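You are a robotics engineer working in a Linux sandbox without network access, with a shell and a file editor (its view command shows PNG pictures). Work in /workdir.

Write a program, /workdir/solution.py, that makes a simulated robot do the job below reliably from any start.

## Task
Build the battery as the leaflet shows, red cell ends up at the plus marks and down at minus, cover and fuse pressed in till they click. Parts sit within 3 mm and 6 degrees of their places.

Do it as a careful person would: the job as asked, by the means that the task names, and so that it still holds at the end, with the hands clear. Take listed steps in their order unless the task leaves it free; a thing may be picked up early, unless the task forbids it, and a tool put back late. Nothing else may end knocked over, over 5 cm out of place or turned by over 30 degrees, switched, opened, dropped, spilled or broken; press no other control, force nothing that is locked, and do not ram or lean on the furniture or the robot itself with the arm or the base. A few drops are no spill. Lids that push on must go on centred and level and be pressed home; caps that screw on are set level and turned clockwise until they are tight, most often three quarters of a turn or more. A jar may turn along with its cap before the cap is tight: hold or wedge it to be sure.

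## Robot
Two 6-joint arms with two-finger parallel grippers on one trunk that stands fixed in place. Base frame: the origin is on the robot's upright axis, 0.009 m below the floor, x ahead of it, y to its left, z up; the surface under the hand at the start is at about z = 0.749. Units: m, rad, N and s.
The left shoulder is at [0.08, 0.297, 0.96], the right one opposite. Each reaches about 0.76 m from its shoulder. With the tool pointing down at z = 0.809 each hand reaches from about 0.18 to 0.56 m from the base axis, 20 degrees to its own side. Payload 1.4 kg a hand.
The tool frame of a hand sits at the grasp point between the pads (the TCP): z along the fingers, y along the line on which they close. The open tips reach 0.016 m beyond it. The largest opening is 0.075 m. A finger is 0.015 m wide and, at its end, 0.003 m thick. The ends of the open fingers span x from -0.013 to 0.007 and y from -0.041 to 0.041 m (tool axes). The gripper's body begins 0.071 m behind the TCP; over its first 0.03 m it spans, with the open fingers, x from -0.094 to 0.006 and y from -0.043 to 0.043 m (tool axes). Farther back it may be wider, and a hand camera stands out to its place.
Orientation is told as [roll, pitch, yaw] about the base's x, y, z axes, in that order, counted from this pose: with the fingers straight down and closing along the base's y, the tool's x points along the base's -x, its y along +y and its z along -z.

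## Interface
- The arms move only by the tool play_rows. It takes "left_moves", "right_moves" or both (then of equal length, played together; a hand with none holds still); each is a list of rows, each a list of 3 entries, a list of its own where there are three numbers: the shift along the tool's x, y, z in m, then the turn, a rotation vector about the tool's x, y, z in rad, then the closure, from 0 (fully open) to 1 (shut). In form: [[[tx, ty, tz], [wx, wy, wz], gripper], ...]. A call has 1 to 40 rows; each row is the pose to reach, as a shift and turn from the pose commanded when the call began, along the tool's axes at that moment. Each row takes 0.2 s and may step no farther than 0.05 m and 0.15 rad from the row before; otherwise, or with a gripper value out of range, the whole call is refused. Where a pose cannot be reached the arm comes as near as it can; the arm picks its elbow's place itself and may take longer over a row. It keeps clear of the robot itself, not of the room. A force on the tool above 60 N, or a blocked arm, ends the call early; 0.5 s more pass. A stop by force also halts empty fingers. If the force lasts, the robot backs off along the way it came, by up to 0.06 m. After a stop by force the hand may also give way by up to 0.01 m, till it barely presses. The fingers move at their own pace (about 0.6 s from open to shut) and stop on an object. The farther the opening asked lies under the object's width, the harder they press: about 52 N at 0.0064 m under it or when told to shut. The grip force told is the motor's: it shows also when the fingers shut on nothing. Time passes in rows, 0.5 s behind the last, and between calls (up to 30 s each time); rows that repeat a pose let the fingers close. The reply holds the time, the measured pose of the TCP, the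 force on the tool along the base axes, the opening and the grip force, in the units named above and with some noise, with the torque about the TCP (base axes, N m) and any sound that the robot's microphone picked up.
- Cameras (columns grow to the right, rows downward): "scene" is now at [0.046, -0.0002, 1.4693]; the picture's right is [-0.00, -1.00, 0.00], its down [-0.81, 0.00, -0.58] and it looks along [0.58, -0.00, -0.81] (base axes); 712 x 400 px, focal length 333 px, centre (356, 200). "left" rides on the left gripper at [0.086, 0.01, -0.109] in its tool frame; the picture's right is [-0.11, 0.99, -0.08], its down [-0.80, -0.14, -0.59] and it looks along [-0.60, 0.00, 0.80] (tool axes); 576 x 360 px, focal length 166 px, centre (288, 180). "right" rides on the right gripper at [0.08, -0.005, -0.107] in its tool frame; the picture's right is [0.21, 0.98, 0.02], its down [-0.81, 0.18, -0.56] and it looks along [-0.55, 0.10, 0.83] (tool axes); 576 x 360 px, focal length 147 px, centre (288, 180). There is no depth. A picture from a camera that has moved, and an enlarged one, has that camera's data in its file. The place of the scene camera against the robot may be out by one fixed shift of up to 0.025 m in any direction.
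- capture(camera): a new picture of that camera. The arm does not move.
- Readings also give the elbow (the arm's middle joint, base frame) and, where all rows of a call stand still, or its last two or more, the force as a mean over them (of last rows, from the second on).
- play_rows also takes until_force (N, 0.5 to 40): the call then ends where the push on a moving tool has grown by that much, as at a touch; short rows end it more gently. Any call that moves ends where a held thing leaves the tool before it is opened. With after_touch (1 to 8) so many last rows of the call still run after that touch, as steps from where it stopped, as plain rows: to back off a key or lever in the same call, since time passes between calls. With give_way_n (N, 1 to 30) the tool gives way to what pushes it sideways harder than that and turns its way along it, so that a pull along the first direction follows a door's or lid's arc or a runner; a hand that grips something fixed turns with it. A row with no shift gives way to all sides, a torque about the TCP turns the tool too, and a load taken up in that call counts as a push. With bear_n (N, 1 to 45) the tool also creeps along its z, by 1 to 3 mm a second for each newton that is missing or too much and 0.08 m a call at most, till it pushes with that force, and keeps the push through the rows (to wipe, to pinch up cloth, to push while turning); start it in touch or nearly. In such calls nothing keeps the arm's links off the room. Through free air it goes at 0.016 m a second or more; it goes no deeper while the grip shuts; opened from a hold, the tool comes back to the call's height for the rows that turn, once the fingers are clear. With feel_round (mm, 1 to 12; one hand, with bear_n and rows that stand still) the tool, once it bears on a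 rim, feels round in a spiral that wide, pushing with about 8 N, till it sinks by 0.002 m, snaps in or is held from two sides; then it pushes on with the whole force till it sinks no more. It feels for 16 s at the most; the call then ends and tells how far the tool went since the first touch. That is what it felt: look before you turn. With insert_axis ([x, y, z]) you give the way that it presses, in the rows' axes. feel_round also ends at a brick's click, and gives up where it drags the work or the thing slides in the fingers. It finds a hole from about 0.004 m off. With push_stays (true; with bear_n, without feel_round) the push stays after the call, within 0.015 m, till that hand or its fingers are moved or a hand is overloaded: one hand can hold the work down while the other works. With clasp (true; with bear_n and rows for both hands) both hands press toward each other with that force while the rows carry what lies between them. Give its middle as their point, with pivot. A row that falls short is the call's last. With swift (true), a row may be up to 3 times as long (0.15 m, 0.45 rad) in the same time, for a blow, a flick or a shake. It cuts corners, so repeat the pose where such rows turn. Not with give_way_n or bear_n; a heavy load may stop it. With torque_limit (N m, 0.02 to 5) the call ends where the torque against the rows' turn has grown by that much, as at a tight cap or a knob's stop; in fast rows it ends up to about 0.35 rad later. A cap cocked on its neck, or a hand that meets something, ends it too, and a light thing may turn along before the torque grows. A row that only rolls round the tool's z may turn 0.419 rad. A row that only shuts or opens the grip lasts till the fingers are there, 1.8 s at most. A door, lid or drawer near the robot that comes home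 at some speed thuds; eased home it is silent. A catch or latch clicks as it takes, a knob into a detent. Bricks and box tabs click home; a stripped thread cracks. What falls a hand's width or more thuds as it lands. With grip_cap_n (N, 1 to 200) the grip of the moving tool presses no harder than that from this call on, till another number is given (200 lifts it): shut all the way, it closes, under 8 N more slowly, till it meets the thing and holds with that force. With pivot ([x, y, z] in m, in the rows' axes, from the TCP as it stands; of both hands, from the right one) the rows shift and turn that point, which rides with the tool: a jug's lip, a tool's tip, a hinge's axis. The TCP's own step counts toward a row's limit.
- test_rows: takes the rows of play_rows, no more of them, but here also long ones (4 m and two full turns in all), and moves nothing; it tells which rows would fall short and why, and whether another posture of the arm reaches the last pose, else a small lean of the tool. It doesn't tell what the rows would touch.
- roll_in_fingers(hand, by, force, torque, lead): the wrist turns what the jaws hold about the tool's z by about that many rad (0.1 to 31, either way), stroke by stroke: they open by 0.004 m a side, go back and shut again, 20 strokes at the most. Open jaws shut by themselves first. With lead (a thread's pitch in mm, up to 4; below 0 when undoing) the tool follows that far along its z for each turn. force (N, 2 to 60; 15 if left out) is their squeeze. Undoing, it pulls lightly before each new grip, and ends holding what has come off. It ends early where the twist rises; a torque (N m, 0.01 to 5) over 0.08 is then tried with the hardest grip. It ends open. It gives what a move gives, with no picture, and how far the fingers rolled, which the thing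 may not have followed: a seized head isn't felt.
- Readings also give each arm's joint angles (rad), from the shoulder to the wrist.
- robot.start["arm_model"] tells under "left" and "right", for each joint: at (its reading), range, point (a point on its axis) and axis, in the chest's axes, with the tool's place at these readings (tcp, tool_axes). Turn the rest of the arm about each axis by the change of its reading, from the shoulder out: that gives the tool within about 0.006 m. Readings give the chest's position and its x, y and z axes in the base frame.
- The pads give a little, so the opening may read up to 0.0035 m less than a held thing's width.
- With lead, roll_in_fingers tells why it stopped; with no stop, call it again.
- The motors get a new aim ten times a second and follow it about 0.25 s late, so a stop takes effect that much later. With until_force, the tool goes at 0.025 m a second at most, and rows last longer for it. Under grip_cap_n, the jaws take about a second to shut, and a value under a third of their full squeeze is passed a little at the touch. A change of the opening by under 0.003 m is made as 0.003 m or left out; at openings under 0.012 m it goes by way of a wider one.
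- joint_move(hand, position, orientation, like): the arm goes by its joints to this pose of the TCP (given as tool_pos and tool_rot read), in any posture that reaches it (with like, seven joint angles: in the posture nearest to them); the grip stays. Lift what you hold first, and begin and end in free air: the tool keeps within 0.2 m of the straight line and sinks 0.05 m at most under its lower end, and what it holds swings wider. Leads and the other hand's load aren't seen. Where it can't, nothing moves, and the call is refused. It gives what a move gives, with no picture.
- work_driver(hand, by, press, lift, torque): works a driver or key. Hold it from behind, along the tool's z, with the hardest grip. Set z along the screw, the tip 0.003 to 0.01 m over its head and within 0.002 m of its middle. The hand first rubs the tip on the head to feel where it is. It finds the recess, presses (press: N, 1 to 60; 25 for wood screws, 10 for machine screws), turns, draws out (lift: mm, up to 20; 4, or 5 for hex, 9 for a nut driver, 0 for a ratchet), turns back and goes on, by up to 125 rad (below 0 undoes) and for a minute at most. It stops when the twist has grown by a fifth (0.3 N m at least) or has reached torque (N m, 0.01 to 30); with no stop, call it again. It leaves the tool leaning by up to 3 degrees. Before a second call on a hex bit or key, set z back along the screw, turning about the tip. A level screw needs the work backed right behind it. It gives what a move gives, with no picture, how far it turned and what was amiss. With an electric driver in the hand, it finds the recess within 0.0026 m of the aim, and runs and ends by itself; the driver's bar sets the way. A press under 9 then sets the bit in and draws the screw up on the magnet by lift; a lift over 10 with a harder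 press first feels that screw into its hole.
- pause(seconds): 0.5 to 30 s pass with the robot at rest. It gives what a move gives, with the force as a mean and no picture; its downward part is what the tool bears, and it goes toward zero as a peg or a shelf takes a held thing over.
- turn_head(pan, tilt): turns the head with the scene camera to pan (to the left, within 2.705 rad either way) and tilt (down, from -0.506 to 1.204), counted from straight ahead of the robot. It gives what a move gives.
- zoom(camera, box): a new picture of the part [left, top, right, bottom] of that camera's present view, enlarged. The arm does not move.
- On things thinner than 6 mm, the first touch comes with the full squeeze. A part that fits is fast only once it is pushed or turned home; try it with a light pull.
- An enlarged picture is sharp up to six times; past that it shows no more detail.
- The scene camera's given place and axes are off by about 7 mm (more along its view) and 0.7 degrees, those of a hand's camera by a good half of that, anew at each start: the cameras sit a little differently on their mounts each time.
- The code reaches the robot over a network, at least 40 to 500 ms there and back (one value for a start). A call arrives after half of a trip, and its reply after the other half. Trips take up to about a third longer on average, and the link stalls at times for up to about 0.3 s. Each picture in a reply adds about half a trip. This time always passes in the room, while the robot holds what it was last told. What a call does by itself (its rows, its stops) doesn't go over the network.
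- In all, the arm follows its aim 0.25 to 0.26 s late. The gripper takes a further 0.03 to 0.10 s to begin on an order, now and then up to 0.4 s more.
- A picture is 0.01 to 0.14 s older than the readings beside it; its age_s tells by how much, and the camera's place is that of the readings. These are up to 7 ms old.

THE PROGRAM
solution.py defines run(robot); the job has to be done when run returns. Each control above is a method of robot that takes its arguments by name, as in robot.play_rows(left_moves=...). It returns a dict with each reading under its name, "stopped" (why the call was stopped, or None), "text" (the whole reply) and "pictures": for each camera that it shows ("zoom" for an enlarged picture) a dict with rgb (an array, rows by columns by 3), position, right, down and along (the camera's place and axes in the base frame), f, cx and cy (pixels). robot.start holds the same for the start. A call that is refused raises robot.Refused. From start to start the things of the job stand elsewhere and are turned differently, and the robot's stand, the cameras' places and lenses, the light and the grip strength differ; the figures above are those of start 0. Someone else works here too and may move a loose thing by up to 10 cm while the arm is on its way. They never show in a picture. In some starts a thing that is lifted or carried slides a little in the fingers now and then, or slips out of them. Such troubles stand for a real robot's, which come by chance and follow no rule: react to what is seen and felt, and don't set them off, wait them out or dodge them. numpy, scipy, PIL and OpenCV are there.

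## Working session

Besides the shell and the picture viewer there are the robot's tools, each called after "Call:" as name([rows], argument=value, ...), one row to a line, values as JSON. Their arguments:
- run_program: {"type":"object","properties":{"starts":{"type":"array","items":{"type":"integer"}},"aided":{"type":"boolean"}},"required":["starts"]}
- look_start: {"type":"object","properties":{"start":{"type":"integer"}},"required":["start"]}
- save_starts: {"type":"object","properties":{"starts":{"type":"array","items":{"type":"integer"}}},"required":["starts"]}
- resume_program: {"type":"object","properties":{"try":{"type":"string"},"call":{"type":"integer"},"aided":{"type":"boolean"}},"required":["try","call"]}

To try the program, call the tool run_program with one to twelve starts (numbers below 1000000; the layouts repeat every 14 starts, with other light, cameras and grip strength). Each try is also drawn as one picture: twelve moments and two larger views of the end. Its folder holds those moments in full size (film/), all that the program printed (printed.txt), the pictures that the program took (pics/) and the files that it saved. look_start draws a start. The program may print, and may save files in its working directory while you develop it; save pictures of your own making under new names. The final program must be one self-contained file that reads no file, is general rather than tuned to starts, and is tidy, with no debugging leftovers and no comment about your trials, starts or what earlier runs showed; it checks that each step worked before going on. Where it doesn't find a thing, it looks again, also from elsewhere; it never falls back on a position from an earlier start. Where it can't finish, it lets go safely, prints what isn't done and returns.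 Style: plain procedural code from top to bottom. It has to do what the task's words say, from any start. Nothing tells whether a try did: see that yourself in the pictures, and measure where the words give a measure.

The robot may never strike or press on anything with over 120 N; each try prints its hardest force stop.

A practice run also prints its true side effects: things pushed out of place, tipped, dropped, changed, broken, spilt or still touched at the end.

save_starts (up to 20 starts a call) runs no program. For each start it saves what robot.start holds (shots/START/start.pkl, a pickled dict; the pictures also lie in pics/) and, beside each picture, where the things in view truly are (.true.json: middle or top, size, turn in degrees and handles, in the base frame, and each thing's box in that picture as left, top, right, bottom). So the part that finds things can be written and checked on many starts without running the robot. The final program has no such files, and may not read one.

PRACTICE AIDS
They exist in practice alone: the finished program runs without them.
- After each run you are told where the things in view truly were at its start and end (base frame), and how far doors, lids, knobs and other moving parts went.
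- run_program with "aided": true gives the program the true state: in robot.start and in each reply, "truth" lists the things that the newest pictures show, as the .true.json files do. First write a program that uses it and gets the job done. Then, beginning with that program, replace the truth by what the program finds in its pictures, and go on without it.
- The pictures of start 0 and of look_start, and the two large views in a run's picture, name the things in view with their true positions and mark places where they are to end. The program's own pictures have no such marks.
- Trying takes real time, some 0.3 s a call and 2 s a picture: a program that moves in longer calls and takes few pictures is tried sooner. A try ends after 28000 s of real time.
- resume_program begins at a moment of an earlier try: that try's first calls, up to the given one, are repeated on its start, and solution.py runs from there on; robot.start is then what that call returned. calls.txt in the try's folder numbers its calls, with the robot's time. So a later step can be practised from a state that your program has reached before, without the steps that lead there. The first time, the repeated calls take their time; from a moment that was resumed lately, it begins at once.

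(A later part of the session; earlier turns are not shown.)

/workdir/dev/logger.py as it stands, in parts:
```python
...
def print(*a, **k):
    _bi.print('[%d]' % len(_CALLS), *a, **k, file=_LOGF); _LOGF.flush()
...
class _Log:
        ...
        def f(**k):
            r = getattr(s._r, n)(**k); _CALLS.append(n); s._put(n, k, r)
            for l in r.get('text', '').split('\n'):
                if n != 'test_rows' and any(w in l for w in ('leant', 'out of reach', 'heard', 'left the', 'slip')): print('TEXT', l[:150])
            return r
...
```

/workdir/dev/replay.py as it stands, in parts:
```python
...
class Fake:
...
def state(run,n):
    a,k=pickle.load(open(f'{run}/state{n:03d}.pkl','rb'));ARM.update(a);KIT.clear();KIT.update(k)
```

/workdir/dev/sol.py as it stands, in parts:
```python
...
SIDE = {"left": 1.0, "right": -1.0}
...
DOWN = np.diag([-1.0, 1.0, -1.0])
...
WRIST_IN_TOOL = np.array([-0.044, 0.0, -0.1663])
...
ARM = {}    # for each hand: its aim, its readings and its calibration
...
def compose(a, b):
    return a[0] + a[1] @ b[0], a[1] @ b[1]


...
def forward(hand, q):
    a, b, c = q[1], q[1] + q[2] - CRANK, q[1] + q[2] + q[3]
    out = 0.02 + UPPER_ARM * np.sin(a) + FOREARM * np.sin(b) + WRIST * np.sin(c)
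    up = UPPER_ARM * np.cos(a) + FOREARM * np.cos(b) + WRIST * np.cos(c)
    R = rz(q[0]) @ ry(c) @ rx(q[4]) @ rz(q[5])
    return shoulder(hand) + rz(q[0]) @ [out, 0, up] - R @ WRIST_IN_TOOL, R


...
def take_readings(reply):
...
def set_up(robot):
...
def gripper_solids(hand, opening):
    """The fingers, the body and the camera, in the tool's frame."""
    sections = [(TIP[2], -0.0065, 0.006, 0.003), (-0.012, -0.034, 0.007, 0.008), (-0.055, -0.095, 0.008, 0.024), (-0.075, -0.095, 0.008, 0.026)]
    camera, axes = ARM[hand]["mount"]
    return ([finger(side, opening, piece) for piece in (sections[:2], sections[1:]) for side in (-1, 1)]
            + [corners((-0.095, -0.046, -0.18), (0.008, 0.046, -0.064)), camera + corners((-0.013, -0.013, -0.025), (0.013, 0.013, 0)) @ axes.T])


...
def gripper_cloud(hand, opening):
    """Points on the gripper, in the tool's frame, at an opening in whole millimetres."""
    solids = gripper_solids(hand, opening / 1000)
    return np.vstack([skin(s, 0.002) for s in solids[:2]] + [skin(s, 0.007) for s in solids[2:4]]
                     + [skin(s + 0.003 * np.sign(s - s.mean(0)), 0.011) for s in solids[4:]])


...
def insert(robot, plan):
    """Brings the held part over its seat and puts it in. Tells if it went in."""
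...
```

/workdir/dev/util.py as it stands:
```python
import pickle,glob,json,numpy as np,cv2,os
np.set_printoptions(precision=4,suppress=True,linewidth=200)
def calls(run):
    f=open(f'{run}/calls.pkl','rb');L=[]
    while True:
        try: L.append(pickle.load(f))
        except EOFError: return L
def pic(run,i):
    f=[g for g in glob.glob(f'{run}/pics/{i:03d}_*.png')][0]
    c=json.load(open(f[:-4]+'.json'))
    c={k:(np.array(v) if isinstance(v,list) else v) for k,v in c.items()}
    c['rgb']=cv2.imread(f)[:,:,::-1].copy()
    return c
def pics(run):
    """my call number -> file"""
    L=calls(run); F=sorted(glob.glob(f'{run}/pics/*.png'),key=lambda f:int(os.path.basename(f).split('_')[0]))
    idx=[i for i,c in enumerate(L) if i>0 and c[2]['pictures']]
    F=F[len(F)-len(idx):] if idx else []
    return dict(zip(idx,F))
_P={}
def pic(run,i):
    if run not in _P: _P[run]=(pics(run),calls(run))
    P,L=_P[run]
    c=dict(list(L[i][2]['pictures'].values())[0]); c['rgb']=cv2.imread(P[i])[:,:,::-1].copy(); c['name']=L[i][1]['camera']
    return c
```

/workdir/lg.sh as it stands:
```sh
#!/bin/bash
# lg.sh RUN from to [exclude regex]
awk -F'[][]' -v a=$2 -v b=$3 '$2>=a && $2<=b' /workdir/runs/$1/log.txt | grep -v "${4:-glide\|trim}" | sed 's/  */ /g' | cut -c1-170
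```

```bash
cd /workdir && python3 - <<'E'
import sys; sys.path.insert(0,'/workdir/dev')
from replay import *
for run,s,n in (('051_start186',None,694),('051_start186',None,701),('054_start200',592,596)):
    L=calls('runs/'+run)
    S=sorted(int(f[-7:-4]) for f in glob.glob(f'runs/{run}/state*.pkl')); state('/workdir/runs/'+run,max(x for x in S if x<n))
    r=L[n][2]; take_readings(r); q=ARM['left']['q']; p,R=forward('left',q)
    print(run,n,q.round(2),'tcp',p,'z',R[:,2],'x',R[:,0],'wrist',p+R@WRIST_IN_TOOL,'cam',compose((p,R),ARM['left']['mount'])[0],'elbow',r['left_elbow'],r['left_wrist_force'])
    P=p+gripper_cloud('left',31)@R.T; print(P[P[:,0].argmin()], P[P[:,2]<.88][:,0].min())
    print([l for l in r['text'].split('\n')][:3])
E
./lg.sh 051_start186 685 712 'trim\|slid\|glide'; cat dev/t_keep.py | head -40
```

```text
051_start186 694 [-1.17  0.63  1.65  0.77  0.03  1.47] tcp [ 0.2585 -0.0723  0.8198] z [ 0.0072 -0.1038 -0.9946] x [ 0.8803  0.4725 -0.043 ] wrist [ 0.2186 -0.0758  0.9871] cam [ 0.3399 -0.0286  0.9224] elbow [0.1279, 0.139, 1.1742] [0.3, -1.2, 1.0]
[ 0.1477 -0.0567  1.0014] 0.15574078395592583
['clock: 1105.4', 'left_tool_pos: [0.2585, -0.0723, 0.8198]', 'left_tool_rot: [0.095, -0.043, -2.649]']
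051_start186 701 [-1.17  0.63  1.65  0.76  0.04  1.47] tcp [ 0.2576 -0.0725  0.818 ] z [ 0.0042 -0.103  -0.9947] x [ 0.8812  0.4707 -0.045 ] wrist [ 0.2181 -0.0761  0.9854] cam [ 0.3394 -0.0291  0.9204] elbow [0.1281, 0.1378, 1.1732] [0.7, -0.7, 1.5]
[ 0.1473 -0.0568  0.9999] 0.14782014202299587
['clock: 1123.3', 'left_tool_pos: [0.2576, -0.0725, 0.818]', 'left_tool_rot: [0.093, -0.045, -2.651]']
054_start200 596 [-1.17  0.58  1.62  0.83  0.04  1.38] tcp [ 0.2581 -0.0692  0.8442] z [ 0.0106 -0.1187 -0.9929] x [ 0.8326  0.551  -0.057 ] wrist [ 0.2197 -0.0737  1.0118] cam [ 0.3256 -0.0156  0.9432] elbow [0.125, 0.149, 1.1809] [-0.1, 0.0, -0.5]
[ 0.1474 -0.061   1.0264] 0.18386691766471086
['clock: 933.2', 'left_tool_pos: [0.2581, -0.0692, 0.8442]', 'left_tool_rot: [0.105, -0.057, -2.557]']
[690] fit cover s172/184 s184/184 l169/200 l212/215 r170/201 r202/202 moved [-1. 0. 0.2] [ 0.1 0.3 -0.2] [-6. 6. -1. 0. -7. -9.]
[690] SEATED cover [-1. 0.1 0.2] [ 0.3 -0.1]
[690] STATE 13
[693] PLAN fuse left 9.3 False 0 3 0.019 [-88. -23. 2.] [-111. -86. 2.]
[694] TEXT left hand out of reach, approached as far as the arm can: row 24 (row 24: the arm would meet the robot's body; short by 0.011 m and 0.0 rad)
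[694] A move was stopped: out of reach
[697] STATE 13
[700] PLAN fuse left 10.3 False 0 3 0.019 [-88. -23. 2.] [-111. -86. 2.]
[701] TEXT left hand out of reach, approached as far as the arm can: row 24 (row 24: the arm would meet the robot's body; short by 0.009 m and 0.0 rad)
[701] A move was stopped: out of reach
[704] STATE 13
[707] PLAN fuse right 11.2 False 0 17 0.019 [-88. -23. 2.] [-101. -251. 2.]
[710] guesses [0.64 0.07]
[710] fit fuse s0/0 s25/27 r62/80 r184/188 moved [-0.9 1. 0.2] [-2. 0.2 -0.1] [-3. 1. 3. -1. 3. -1.]
from replay import *
import re
a,k=pickle.load(open('runs/018_start0/state025.pkl','rb'));ARM.update(a);KIT.update(k)
o=pickle.load(open('runs/022_start0/probe.pkl','rb'))
S=gripper_solids('right',0.0375); names=['tip','tip','fin','fin','body','cam']
V=np.vstack(S); N=sum([[n]*len(s) for n,s in zip(names,S)],[])
rows=[];free=[]
for poses,t in o:
    m=re.search(r'\(row (\d+): the arm would meet',t)
    if not m:
        m=re.search(r'\(row (\d+):',t); n=int(m.group(1))-2 if m else 39
        if n>=0: free.append(poses[n])
        continue
    n=int(m.group(1))-1
    p,R=poses[n]; p=p+[0.004,0,0]
    P=p+V@R.T; i=P[:,0].argmin(); w=p+R@WRIST_IN_TOOL
    rows.append((P[i],N[i],n,w,p,R))
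pickle.dump((rows,free),open('dev/keep.pkl','wb'))
im=np.full((700,1700,3),255,np.uint8)
col={'tip':(0,0,255),'fin':(0,160,0),'body':(255,0,0),'cam':(0,0,0)}
for P,n,k,w,p,R in rows:
    cv2.circle(im,(int((P[1]+0.6)*1000),int(P[0]*1600)+100),3,col[n],-1 if k else 1)
    if P[1]>-0.2: cv2.circle(im,(int(950+(P[2]-0.65)*1200),int(P[0]*1600)+100),3,col[n],-1 if k else 1)
for x in np.arange(0,0.4,0.05):
    cv2.line(im,(0,int(x*1600)+100),(1700,int(x*1600)+100),(200,200,200)); cv2.putText(im,'%.2f'%x,(0,int(x*1600)+100),0,.5,(0,0,0))
for y in np.arange(-0.5,0.31,0.1): cv2.putText(im,'%.1f'%y,(int((y+0.6)*1000)-10,20),0,.5,(0,0,0))
for z in np.arange(0.7,1.25,0.1): cv2.putText(im,'%.1f'%z,(int(950+(z-.65)*1200)-10,20),0,.5,(0,0,0))
cv2.imwrite('a.png',im)
```

```bash
cd /workdir && python3 - <<'E'
import sys; sys.path.insert(0,'/workdir/dev')
from replay import *
out=[]
for run in sorted(glob.glob('runs/05[14]_*')+glob.glob('runs/04[58]_*')):
    L=calls(run)
    if len(L)<100: continue
    set_up(Fake(run)); V={h:np.vstack(gripper_solids(h,.03)) for h in SIDE}
    for n,c in enumerate(L):
        r=c[2]
        if c[0]!='play_rows': continue
        for h in SIDE:
            R=Rotation.from_euler('xyz',r[h+'_tool_rot']).as_matrix()@DOWN
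            P=r[h+'_tool_pos']+V[h]@R.T; P=P[(P[:,2]>.88)&(abs(P[:,1])<.2)]
            if len(P) and P[:,0].min()<.175: out.append((*P[P[:,0].argmin()].round(3),run[-3:],n,h[0],'out of' in r['text']))
seen=set()
for o in sorted(out):
    if (o[3],o[4]//25) not in seen: seen.add((o[3],o[4]//25)); print(*o)
    if len(seen)>25: break
E
```

```text
0.121 0.067 1.004 186 92 l False
0.123 -0.093 1.007 184 83 r False
0.123 0.067 1.006 158 93 l False
0.125 -0.125 1.0 192 81 r False
0.126 0.057 1.01 200 93 l False
0.126 0.059 1.009 172 71 l False
0.127 -0.104 1.011 204 81 r False
0.128 -0.012 1.009 166 70 l False
0.128 0.015 1.005 189 70 l False
0.128 0.023 1.006 197 71 l False
0.129 -0.124 1.001 178 81 r False
0.129 -0.016 1.015 208 70 l False
0.129 0.045 1.005 167 91 l False
0.13 -0.122 1.004 164 81 r False
0.13 -0.107 1.003 176 81 r False
0.13 -0.011 1.01 180 70 l False
0.13 0.054 1.002 209 90 l False
0.131 -0.125 1.009 163 82 r False
0.131 0.024 1.006 169 71 l False
0.131 0.032 1.004 183 71 l False
0.131 0.058 1.009 154 73 l False
0.132 -0.127 1.001 197 83 r False
0.132 -0.122 1.007 159 83 r False
0.132 -0.118 1.007 206 81 r False
0.133 -0.101 1.005 162 81 r False
0.133 -0.086 1.009 195 102 r False
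```

```bash
cd /workdir && wc -l src/*.py && cat build.sh
```

```text
   193 src/1_geometry.py
   194 src/2_motion.py
   185 src/3_vision.py
   221 src/4_calib.py
   183 src/5_shapes.py
   342 src/6_find.py
   239 src/7_plan.py
   381 src/8_handle.py
   254 src/9_job.py
  2192 total
#!/bin/bash
# build.sh [extra files]: dev build with logger;  build.sh final: clean build
cd /workdir
cat src/*.py > dev/sol.py
if [ "$1" = final ]; then grep -v '# DEV$' dev/sol.py > solution.py; else cat dev/sol.py "$@" dev/logger.py > solution.py; fi
mkdir -p /tmp/chk && cd /tmp/chk && python3 -c "import runpy; runpy.run_path(\"/workdir/solution.py\")"
```

```bash
cd /workdir && cat src/8_handle.py
```

```text
# ---------------------------------------------------------------- taking and putting

FINGERTIPS = TIP + [[0, -0.01, 0], [0, 0.01, 0]]


def lifted(hand, pose, height):
    """Motor angles for the pose raised to this height, with the tool leaning outward as far as that needs."""
    axis = unit(np.cross(pose[0] - shoulder(hand), UP))
    tries = [motor_angles(hand, (np.r_[pose[0][:2], height], turn(lean * axis) @ pose[1])) for lean in np.arange(0, 0.8, 0.03)]
    return np.clip(next((q for q in tries if joint_margin(q) > 0), max(tries, key=joint_margin)), JOINT_LOW, JOINT_HIGH)


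def route_to(hand, end, held=None):
    """Motor angles up from where the hand is, across above everything, and down to the end pose."""
    start, maps = true_pose(hand), height_maps(others(held))
    cloud = gripper_cloud(hand, 5 * round(200 * ARM[hand]["width"]))
    if held:
        cloud = np.vstack([cloud, held["grip"][0] + part_cloud(held["kind"]) @ held["grip"][1].T])
    for height in np.arange(min(start[0][2], end[0][2], 0.99), 1.0, 0.01):
        across = np.linspace(*[lifted(hand, pose, max(height, pose[0][2])) for pose in (start, end)], 30)
        if not any(crowding(maps, shifted(true_pose(hand, q), -0.018 * UP), cloud) for q in across):
            break
    up, down = [[lifted(hand, pose, z) for z in np.arange(pose[0][2], height, 0.015)] for pose in (start, end)]
    return up[1:] + list(across) + down[::-1]


def travel(robot, hand, end, held=None):
    return glide(robot, {hand: route_to(hand, end, held)}, 0.12 if held else 0.17)


def go_to_rest(robot, *hands):
    glide(robot, {hand: route_to(hand, rest_pose(hand)) for hand in hands}, 0.17)
    for hand in hands:
        ARM[hand]["local"] = np.zeros(6)


def refit(views, part, spread, holder=None, odds=0.8, reach=12):
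    """Brings the part's pose and the arms' calibration into line with the pictures. Tells if the part is there."""
    before = part["pose"], {hand: arm["local"] for hand, arm in ARM.items()}
    from_hands = [view for view in views if view["camera"] in ARM]
    for reaches in ((reach, 5, 4), (4, 3, 2, 2)):
        pose, corrections, met, missed = fit_part(views, part, spread, reaches, True, holder)
        for view in from_hands:
            correct_arm(view, corrections[view["camera"]])
        part["pose"] = compose(true_pose(holder), pose) if holder else pose
    dev_fit(views, part, before, met, missed, holder)  # DEV
    if met < max(15, odds * missed):
        part["pose"] = before[0]
        for view in from_hands:
            correct_arm(view, before[1][view["camera"]] - ARM[view["camera"]]["local"])
        return False
    if holder:
        part["grip"] = pose
    return True


def start_from_best(views, part, poses, spread):
    """Gives the part that one of the poses from which it fits the pictures best, and tells which it is."""
    scores = []
    for pose in poses:
        part["pose"] = pose
        met, missed = fit_part(views, part, spread, (14, 4, 3, 3), True)[2:]
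        scores.append((met - missed) / (met + missed + 20))
    print("guesses", np.round(scores, 2))  # DEV
    part["pose"] = poses[np.argmax(scores)]
    return np.argmax(scores)


def close_views(robot, cameras, part, point, marks=()):
    views = [look_at(robot, camera, point, 3.6 if part["kind"] == "fuse" else 2.2) for camera in cameras]
    for view in views:
        if view["camera"] in ARM:
            align_hand(view, marks)
    return views


def likeliest_grip(views, hand, part):
    """Tries all the ways in which the part may have slid and swung between the pads."""
    tool, pad = true_pose(hand), mid_pad(6)
    step, swing = (0.0005, 0.06) if part["kind"] == "fuse" else (0.001, 0.025)
    slides = step * np.array([(x, 0, z) for x in range(-14, 15) for z in range(-14, 15)])
    outlines, found = [], []
    for view in views:
        outline, seen = visible_outline(view, part)
        outline = outline[seen & in_picture(view, project(view, at(part["pose"], outline[:, :3])))]
        outlines += [(view, outline[::1 + len(outline) // 90])] * (len(outline) > 0)
    for angle in swing * np.arange(-12, 13):
        grip = compose((pad - ry(angle) @ pad, ry(angle)), part["grip"])
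        scores = -np.linalg.norm(slides, axis=1) / step - abs(angle) / swing
        for view, outline in outlines:
            outline = placed(outline, compose(tool, grip))
            across = traced(view, outline)[2] * max(1, 0.8 * step * view["f"] / norm(view["pose"][0] - tool[0]))
            scores += contrast(view, outline, project(view, outline[:, :3] + (slides @ tool[1].T)[:, None]), across).sum(1)
        found.append((scores.max(), shifted(grip, slides[scores.argmax()])))
    grip = max(found, key=lambda f: f[0])[1]
    print("slid", ((compose(grip, invert(part["grip"]))[0] + (grip[1] @ part["grip"][1].T - np.eye(3)) @ pad) * 1000).round(1), np.degrees(turn_vector(grip[1] @ part["grip"][1].T)[1]).round(1))  # DEV
    return grip


def measure_held(robot, hand, part, focus):
    """Measures how the part lies in the fingers. Tells if it was seen there."""
    part["pose"] = compose(true_pose(hand), part["grip"])
    views = close_views(robot, ("scene", OTHER[hand], hand), part, focus)
    part["pose"] = compose(true_pose(hand), part["grip"])
    part["pose"] = compose(true_pose(hand), likeliest_grip(views, hand, part))
    return refit(views, part, IN_FINGERS, hand, reach=5 if part["kind"] in ("cell", "fuse") else 20)


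def holding(hand, hold):
    return -0.0045 < ARM[hand]["width"] - hold["width"] < 0.003


def height_left(hand, goal, points):
    return -shortfall(hand, goal, points)[0][:, 2].mean()


def swing_to(hand, goal, points):
    """Motor angles after the swing of the shoulder that brings the points to their height at the goal."""
    miss, J = shortfall(hand, goal, points)
    return ARM[hand]["q"] + [0, miss[:, 2].mean() / J[:, 2, 1].mean(), 0, 0, 0, 0]


def take(robot, plan):
    """Picks the part up as planned. Tells if it is in the fingers."""
    hand, part, hold = plan["hand"], plan["part"], plan["grasp"]
    part["pose"] = pose = plan["from"]
    ARM[hand].update(opening=hold["opening"] / 1000, local=np.zeros(6))
    if not travel(robot, hand, shifted(compose(pose, hold["approach"]), 0.02 * UP)):
        return False
    middle, spread = middle_of(part), spread_of(part)
    views = close_views(robot, ("scene", hand), part, middle, KIT["loose"])
    reverse = compose((middle - rz(np.pi) @ middle, rz(np.pi)), pose)
    if part["kind"] == "fuse" and abs(pose[1][2, 2]) < 0.5 and start_from_best(views, part, [pose, reverse], spread):
        print("The fuse does not lie as it seemed to.")
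        return False
    if not (refit(views, part, spread) or refit(views[1:], part, spread, odds=0.4 if KIT["failed"] else 1.2)):
        print("The", part["kind"], "is not where it was.")
        forget(part)
        KIT["near_views"] = views[1:]
        return False
    goal, room = compose(part["pose"], hold["pose"]), hold["opening"] / 1000 - hold["width"]
    rise = 0.005 if room > 0.011 else 0.017
    above = [shifted(compose(part["pose"], hold[name]), rise * UP) for name in ("approach", "pose")]
    if not move(robot, hand, *above, speed=0.05) or height_left(hand, goal, FINGERTIPS) > rise + 0.009:
        print("The way to the", part["kind"], "is blocked.")
        return False
    trim(robot, hand, shifted(goal, (rise - 0.005) * UP), FINGERTIPS, np.clip(room / 10, 0.0005, 0.0014))
    glide(robot, {hand: [swing_to(hand, shifted(goal, max(rise - 0.008, 0) * UP), FINGERTIPS)]}, 0.02, False)
    if rise > 0.008:
        move(robot, hand, goal, speed=0.02, free=False)
    print("at grasp", (compose(invert(goal), true_pose(hand))[0] * 1000).round(1))  # DEV
    if norm(true_pose(hand)[0] - goal[0]) < 0.006:
        set_opening(robot, hand, 0.0)
        found, nominal = compose(invert(true_pose(hand)), part["pose"]), invert(hold["pose"])
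        part["grip"] = np.where([1, 0, 1], found[0], nominal[0]), nominal[1]
        print("gripped", ARM[hand]["width"], round(hold["width"], 4), (compose(invert(goal), true_pose(hand))[0] * 1000).round(1))  # DEV
        if holding(hand, hold) and move(robot, hand, shifted(true_pose(hand), 0.022 * UP), speed=0.05, free=False) and holding(hand, hold):
            return True
    print("The", part["kind"], "was not gripped.")
    let_go(robot, hand, hold["opening"])
    return False


def let_go(robot, hand, opening):
    """Stops pushing, opens the fingers to so many millimetres, higher up if they jam between things, and draws them back."""
    bear(robot, hand, 0)
    for attempt in range(4):
        if set_opening(robot, hand, opening / 1000) > opening / 1000 - 0.0015 or attempt == 3:
            break
        set_opening(robot, hand, 0.0)
        move(robot, hand, shifted(true_pose(hand), 0.004 * UP), speed=0.02, free=False)
    pose = backed(true_pose(hand))
    move(robot, hand, pose, shifted(pose, 0.02 * UP), speed=0.05, free=False)


def lowest_points(part, pose):
    """Points of the held part, in the tool's frame, that lead the way as it is lowered to the pose."""
    points = np.vstack(SOLIDS[part["kind"]])
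    heights = points[:, 2] * np.sign(pose[1][2, 2])
    points = points[heights < heights.min() + 1]
    return at(part["grip"], points.mean(0, keepdims=True) if part["kind"] == "cell" else points[np.argsort(points @ [0.1, 1, 0.1])[[0, -1]]])


def tool_for(part, pose):
    """The tool's pose that has the held part at this pose."""
    return compose(pose, invert(part["grip"]))


def carry(robot, plan, pose):
    """Brings the held part to this pose. Tells if it is still in the fingers."""
    hand, part = plan["hand"], plan["part"]
    ARM[hand]["local"] = ARM[hand]["local"] / 2
    return travel(robot, hand, tool_for(part, pose), part) and holding(hand, plan["grasp"])


def put_down(robot, plan):
    """Sets the held part on a free place."""
    hand, part = plan["hand"], plan["part"]
    if carry(robot, plan, shifted(plan["to"], 0.02 * UP)):
        measure_held(robot, hand, part, middle_of(dict(part, pose=plan["to"])) + 0.02 * UP)
        goal = tool_for(part, plan["to"])
        move(robot, hand, shifted(goal, 0.012 * UP), shifted(goal, (plan["drop"] or -0.005) * UP), speed=0.03, free=False)
    let_go(robot, hand, plan["grasp"]["opening"])
    part.update(pose=plan["to"], propped=False)


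def put_aside(robot, plan):
    """Sets the held part on the best free place for this grasp, or else back where it was."""
    part, key = plan["part"], (plan["hand"], plan["number"])
    maps = height_maps(others(part))
    tables = [stand(maps, part["kind"], pose, [(0, 0)]) for pose in spare_poses(maps, part)]
    ways = [table[key] for table in tables if key in table] or [(0, plan["from"])]
    put_down(robot, dict(plan, to=min(ways, key=lambda way: way[0])[1], drop=0))


def watch(robot, hand, point):
    """Brings the hand's camera near to the point, from its own side."""
    R = rest_pose(hand)[1]
    ARM[hand]["opening"] = 0.0
    travel(robot, hand, (point + [-0.07, 0.27 * SIDE[hand], 0.11] - R @ ARM[hand]["mount"][0], R))


def lower_in(robot, plan, goal, points):
    """Lowers the held part from the mouth of its seat step by step, rubbing it round if it sticks. Tells if it is in far enough.

    Where the fingers have no room to follow it all the way, they end clear above its neighbours.
    """
    hand, (_, entry, _, enough) = plan["hand"], np.multiply(SEATS[plan["part"]["kind"]], KIT["scale"])
    held_deeper = compose(plan["to"], plan["grasp"]["pose"])[0][2] - goal[0][2]
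    end = min(plan["drop"] + held_deeper + 0.0025, enough - 0.002) if plan["drop"] > 0.004 else -0.004
    left, stuck, forces = height_left(hand, goal, points), False, [3, 6]
    while left > min(enough, max(end, plan["drop"]) + 0.003) and holding(hand, plan["grasp"]):
        if stuck and (not forces or left > entry + 0.006) or norm(shortfall(hand, goal, points)[0].mean(0)[:2]) > 0.008:
            return left < enough
        if stuck:
            bear(robot, hand, forces.pop(0), points.mean(0), 1.5)
        else:
            step = 0.01 if left > entry - 0.004 else 0.025
            move(robot, hand, shifted(goal, max(left - step, end) * UP), speed=0.03, free=False)
        left, stuck = height_left(hand, goal, points), height_left(hand, goal, points) > max(left - 0.004, end + 0.003)
        print("lowered", len(forces), (shortfall(hand, goal, points)[0].mean(0) * 1000).round(1), round(end, 4))  # DEV
    if left < end - 0.0015 and end > 0:
        glide(robot, {hand: [swing_to(hand, shifted(goal, end * UP), points)]}, 0.02, False)
        print("raised", (shortfall(hand, goal, points)[0].mean(0) * 1000).round(1))  # DEV
    return left < enough


def wedge_in(robot, plan, goal, points):
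    """Works the lower blade of the held fuse into the slot, then draws the other in after it. Tells if the cameras show them there."""
    hand, part, seat = plan["hand"], plan["part"], seat_pose("fuse", None)
    outward = unit((seat[0] - shoulder(hand)) * [1, 1, 0])
    for force, draw in ((3, 0), (6, 0), (9, 0), (7, 2.5), (0, 0)):
        bear(robot, hand, force, points.mean(0), aside=force / 3 * outward - draw * seat[1][:, 1])
        print("wedging", (shortfall(hand, goal, points)[0].mean(0) * 1000).round(1), ARM[hand]["force"])  # DEV
    seen = measure_held(robot, hand, part, seat[0] + 0.007 * UP)
    u, v, z = within(seat, part["pose"][0])
    print("wedged", seen, np.round([u, v, z], 1), np.degrees(np.arcsin(part["pose"][1][:, 2] @ seat[1]))[:2].round(1))  # DEV
    return seen and abs(u) < 1.2 and abs(v) < 3.5 and z < SEATS["fuse"][3]


def insert(robot, plan):
    """Brings the held part over its seat and puts it in. Tells if it went in."""
    hand, part, seat = plan["hand"], plan["part"], plan["to"]
    _, entry, clear, _ = np.multiply(SEATS[part["kind"]], KIT["scale"])
    focus, fine = seat[0] + entry * UP, part["kind"] == "fuse"
    if not carry(robot, plan, shifted(seat, (clear + 0.018) * UP)):
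        return False
    if fine:
        watch(robot, OTHER[hand], focus)
    for attempt in range(3):
        if not holding(hand, plan["grasp"]) or not measure_held(robot, hand, part, focus):
            return False
        goal, points = tool_for(part, seat), lowest_points(part, seat)
        rises = np.linspace(max(height_left(hand, goal, points), entry + 0.012), entry + 0.006, 6)
        if not glide(robot, {hand: [lifted(hand, goal, goal[0][2] + z) for z in rises]}, 0.05) or not holding(hand, plan["grasp"]):
            return False
        for _ in range(3 if fine or attempt else 1):
            measure_held(robot, hand, part, focus)
            goal, points = tool_for(part, seat), lowest_points(part, seat)
            if not trim(robot, hand, shifted(goal, entry * UP), points, 0.0005):
                break
        if height_left(hand, goal, points) < entry + 0.014:
            glide(robot, {hand: [swing_to(hand, shifted(goal, (entry - 0.003) * UP), points)]}, 0.02, False)
            print("entering", (shortfall(hand, shifted(goal, entry * UP), points)[0].mean(0) * 1000).round(1))  # DEV
            if (wedge_in if fine else lower_in)(robot, plan, goal, points):
                return True
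        clear_of_it = shifted(true_pose(hand), (0.014 + max(entry - height_left(hand, goal, points), 0)) * UP)
        if move(robot, hand, clear_of_it, speed=0.04, free=False) and true_pose(hand)[0][2] < clear_of_it[0][2] - 0.01:
            return True    # it holds against a light pull
        print("The", part["kind"], "did not go in.")
    return False


def touch(robot, hand, R, part, spread):
    """Sets the fingertips on the part's top. Gives the tool's pose there, or None if it didn't get there."""
    ARM[hand]["local"] = np.zeros(6)
    if not travel(robot, hand, (top_of(part) + 0.02 * UP - R @ TIP, R)):
        return None
    refit(close_views(robot, ("scene", hand), part, top_of(part), [part]), part, spread)
    goal = top_of(part) - R @ TIP, R
    move(robot, hand, shifted(goal, 0.006 * UP), speed=0.04)
    trim(robot, hand, goal, TIP[None], 0.0007)
    glide(robot, {hand: [swing_to(hand, shifted(goal, -0.002 * UP), TIP[None])]}, 0.02, False)
    return goal


def press_home(robot, part, most):
    """Presses on the part's top with the fingers a little apart, harder and harder till a little past its click."""
    maps, opening, ways = height_maps(others(None)), 9, []
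    for hand, lean, bearing in itertools.product(SIDE, (0, 2, 4, 7, 10, 15, 20), range(-90, 91, 15) if part["kind"] == "cell" else [0]):
        R = KIT["board"][1] @ tool_axes(*np.radians([bearing, lean]))
        ways.append((pose_cost(maps, hand, (top_of(part) + 0.005 * UP - R @ TIP, R), opening, 0.003) + lean / 2, hand, R))
    cost, hand, R = min(ways, key=lambda way: way[0])
    ARM[hand]["opening"] = opening / 1000
    clicks, goal = KIT["clicks"], cost < np.inf and touch(robot, hand, R, part, STANDING_PROUD)
    if goal:
        leeway = (0.0045, 0.007) + np.abs(top_of(part) - part["pose"][0])[:2]
        for force in range(5, most + 1, 5):
            if force > most or not bear(robot, hand, force) or np.any(np.abs(shortfall(hand, goal, TIP[None])[0][0, :2]) > leeway):
                break
            if KIT["clicks"] > clicks:
                most = min(most, force + 10)
            print("press", force, (shortfall(hand, goal, TIP[None])[0][0] * 1000).round(1), ARM[hand]["force"], ARM[hand]["width"])  # DEV
        print("pressed", force, KIT["clicks"] - clicks, R[2, 2])  # DEV
        let_go(robot, hand, opening)
    go_to_rest(robot, hand)


def drag(robot, part, hand, R, shift):
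    """Bears lightly on the part with the shut fingers and draws it along."""
    ARM[hand]["opening"] = 0.0
    goal = touch(robot, hand, R, part, spread_of(part))
    if goal and bear(robot, hand, 3):
        push = strain(hand, 1.5 * unit(shift) - 3 * UP)
        glide(robot, {hand: [q + push for q in straight(hand, [goal, shifted(goal, shift)])]}, 0.02, False)
    let_go(robot, hand, 0)
    go_to_rest(robot, hand)
    forget(part)


def drag_board(robot, goal):
    """Leads the held board to the goal and past it by as much as the wrists give, pushing harder while it lags."""
    past = shifted(goal, 0.005 * unit(goal[0] - KIT["board"][0]))
    starts = {hand: true_pose(hand) for hand in SIDE}
    ends = {hand: compose(past, compose(invert(KIT["board"]), starts[hand])) for hand in SIDE}
    forces = {hand: 2 * unit(ends[hand][0] - starts[hand][0]) for hand in SIDE}
    steps = 1 + int(max(norm(ends[hand][0] - starts[hand][0]) for hand in SIDE) / 0.02)
    for step in range(1, steps + 9):
        poses = {hand: between(starts[hand], ends[hand], min(step / steps, 1)) for hand in SIDE}
        aims = {hand: motor_angles(hand, poses[hand]) - ARM[hand]["sag"] + strain(hand, forces[hand]) for hand in SIDE}
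        ran = play(robot, {hand: list(np.linspace(ARM[hand]["aim"], aims[hand], 5)[1:]) for hand in SIDE})
        lags = {hand: (poses[hand][0] - true_pose(hand)[0]) * [1, 1, 0] for hand in SIDE}
        print("slide", *[(d * 1000).round(1)[:2] for d in lags.values()], *[f.round(1)[:2] for f in forces.values()])  # DEV
        forces = {hand: forces[hand] + 80 * lags[hand] for hand in SIDE}
        if not ran or max(map(norm, forces.values())) > 14 or (step >= steps and max(map(norm, lags.values())) < 0.005):
            break
    put_board(shifted(goal, sum(true_pose(hand)[0] - ends[hand][0] for hand in SIDE) * [0.5, 0.5, 0]))
    play(robot, {hand: list(np.linspace(arm["aim"], arm["q"] - arm["sag"], 5)) for hand, arm in ARM.items()})


def slide_board(robot, goal):
    """Takes the board by both handles and slides it to the goal."""
    maps, grips = height_maps(others(None)), {}
    for hand, side in SIDE.items():
        holds = [grasp((u, side * HANDLE_V, HANDLE_TOP - 4), R, mid_pad(8), 8)["pose"] for u in (-30, 0, 30) for R in leaning(0, range(0, 45, 5))]
        costs = [pose_cost(maps, hand, compose(KIT["board"], hold), 26) + (0 if reachable(hand, compose(goal, hold)) else np.inf) for hold in holds]
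        if min(costs) == np.inf:
            return False
        grips[hand] = compose(KIT["board"], holds[np.argmin(costs)])
        ARM[hand].update(opening=0.026, local=np.zeros(6))
    arrived = (glide(robot, {hand: route_to(hand, shifted(grips[hand], 0.04 * UP)) for hand in SIDE}, 0.17)
               and glide(robot, {hand: straight(hand, [grips[hand]]) for hand in SIDE}, 0.05))
    if arrived and all(0.003 < set_opening(robot, hand, 0.0) < 0.012 for hand in SIDE):
        drag_board(robot, goal)
    for hand in SIDE:
        set_opening(robot, hand, 0.026)
    glide(robot, {hand: straight(hand, [shifted(true_pose(hand), 0.045 * UP)]) for hand in SIDE}, 0.05, False)
    go_to_rest(robot, *SIDE)
    return find_board(robot)
```

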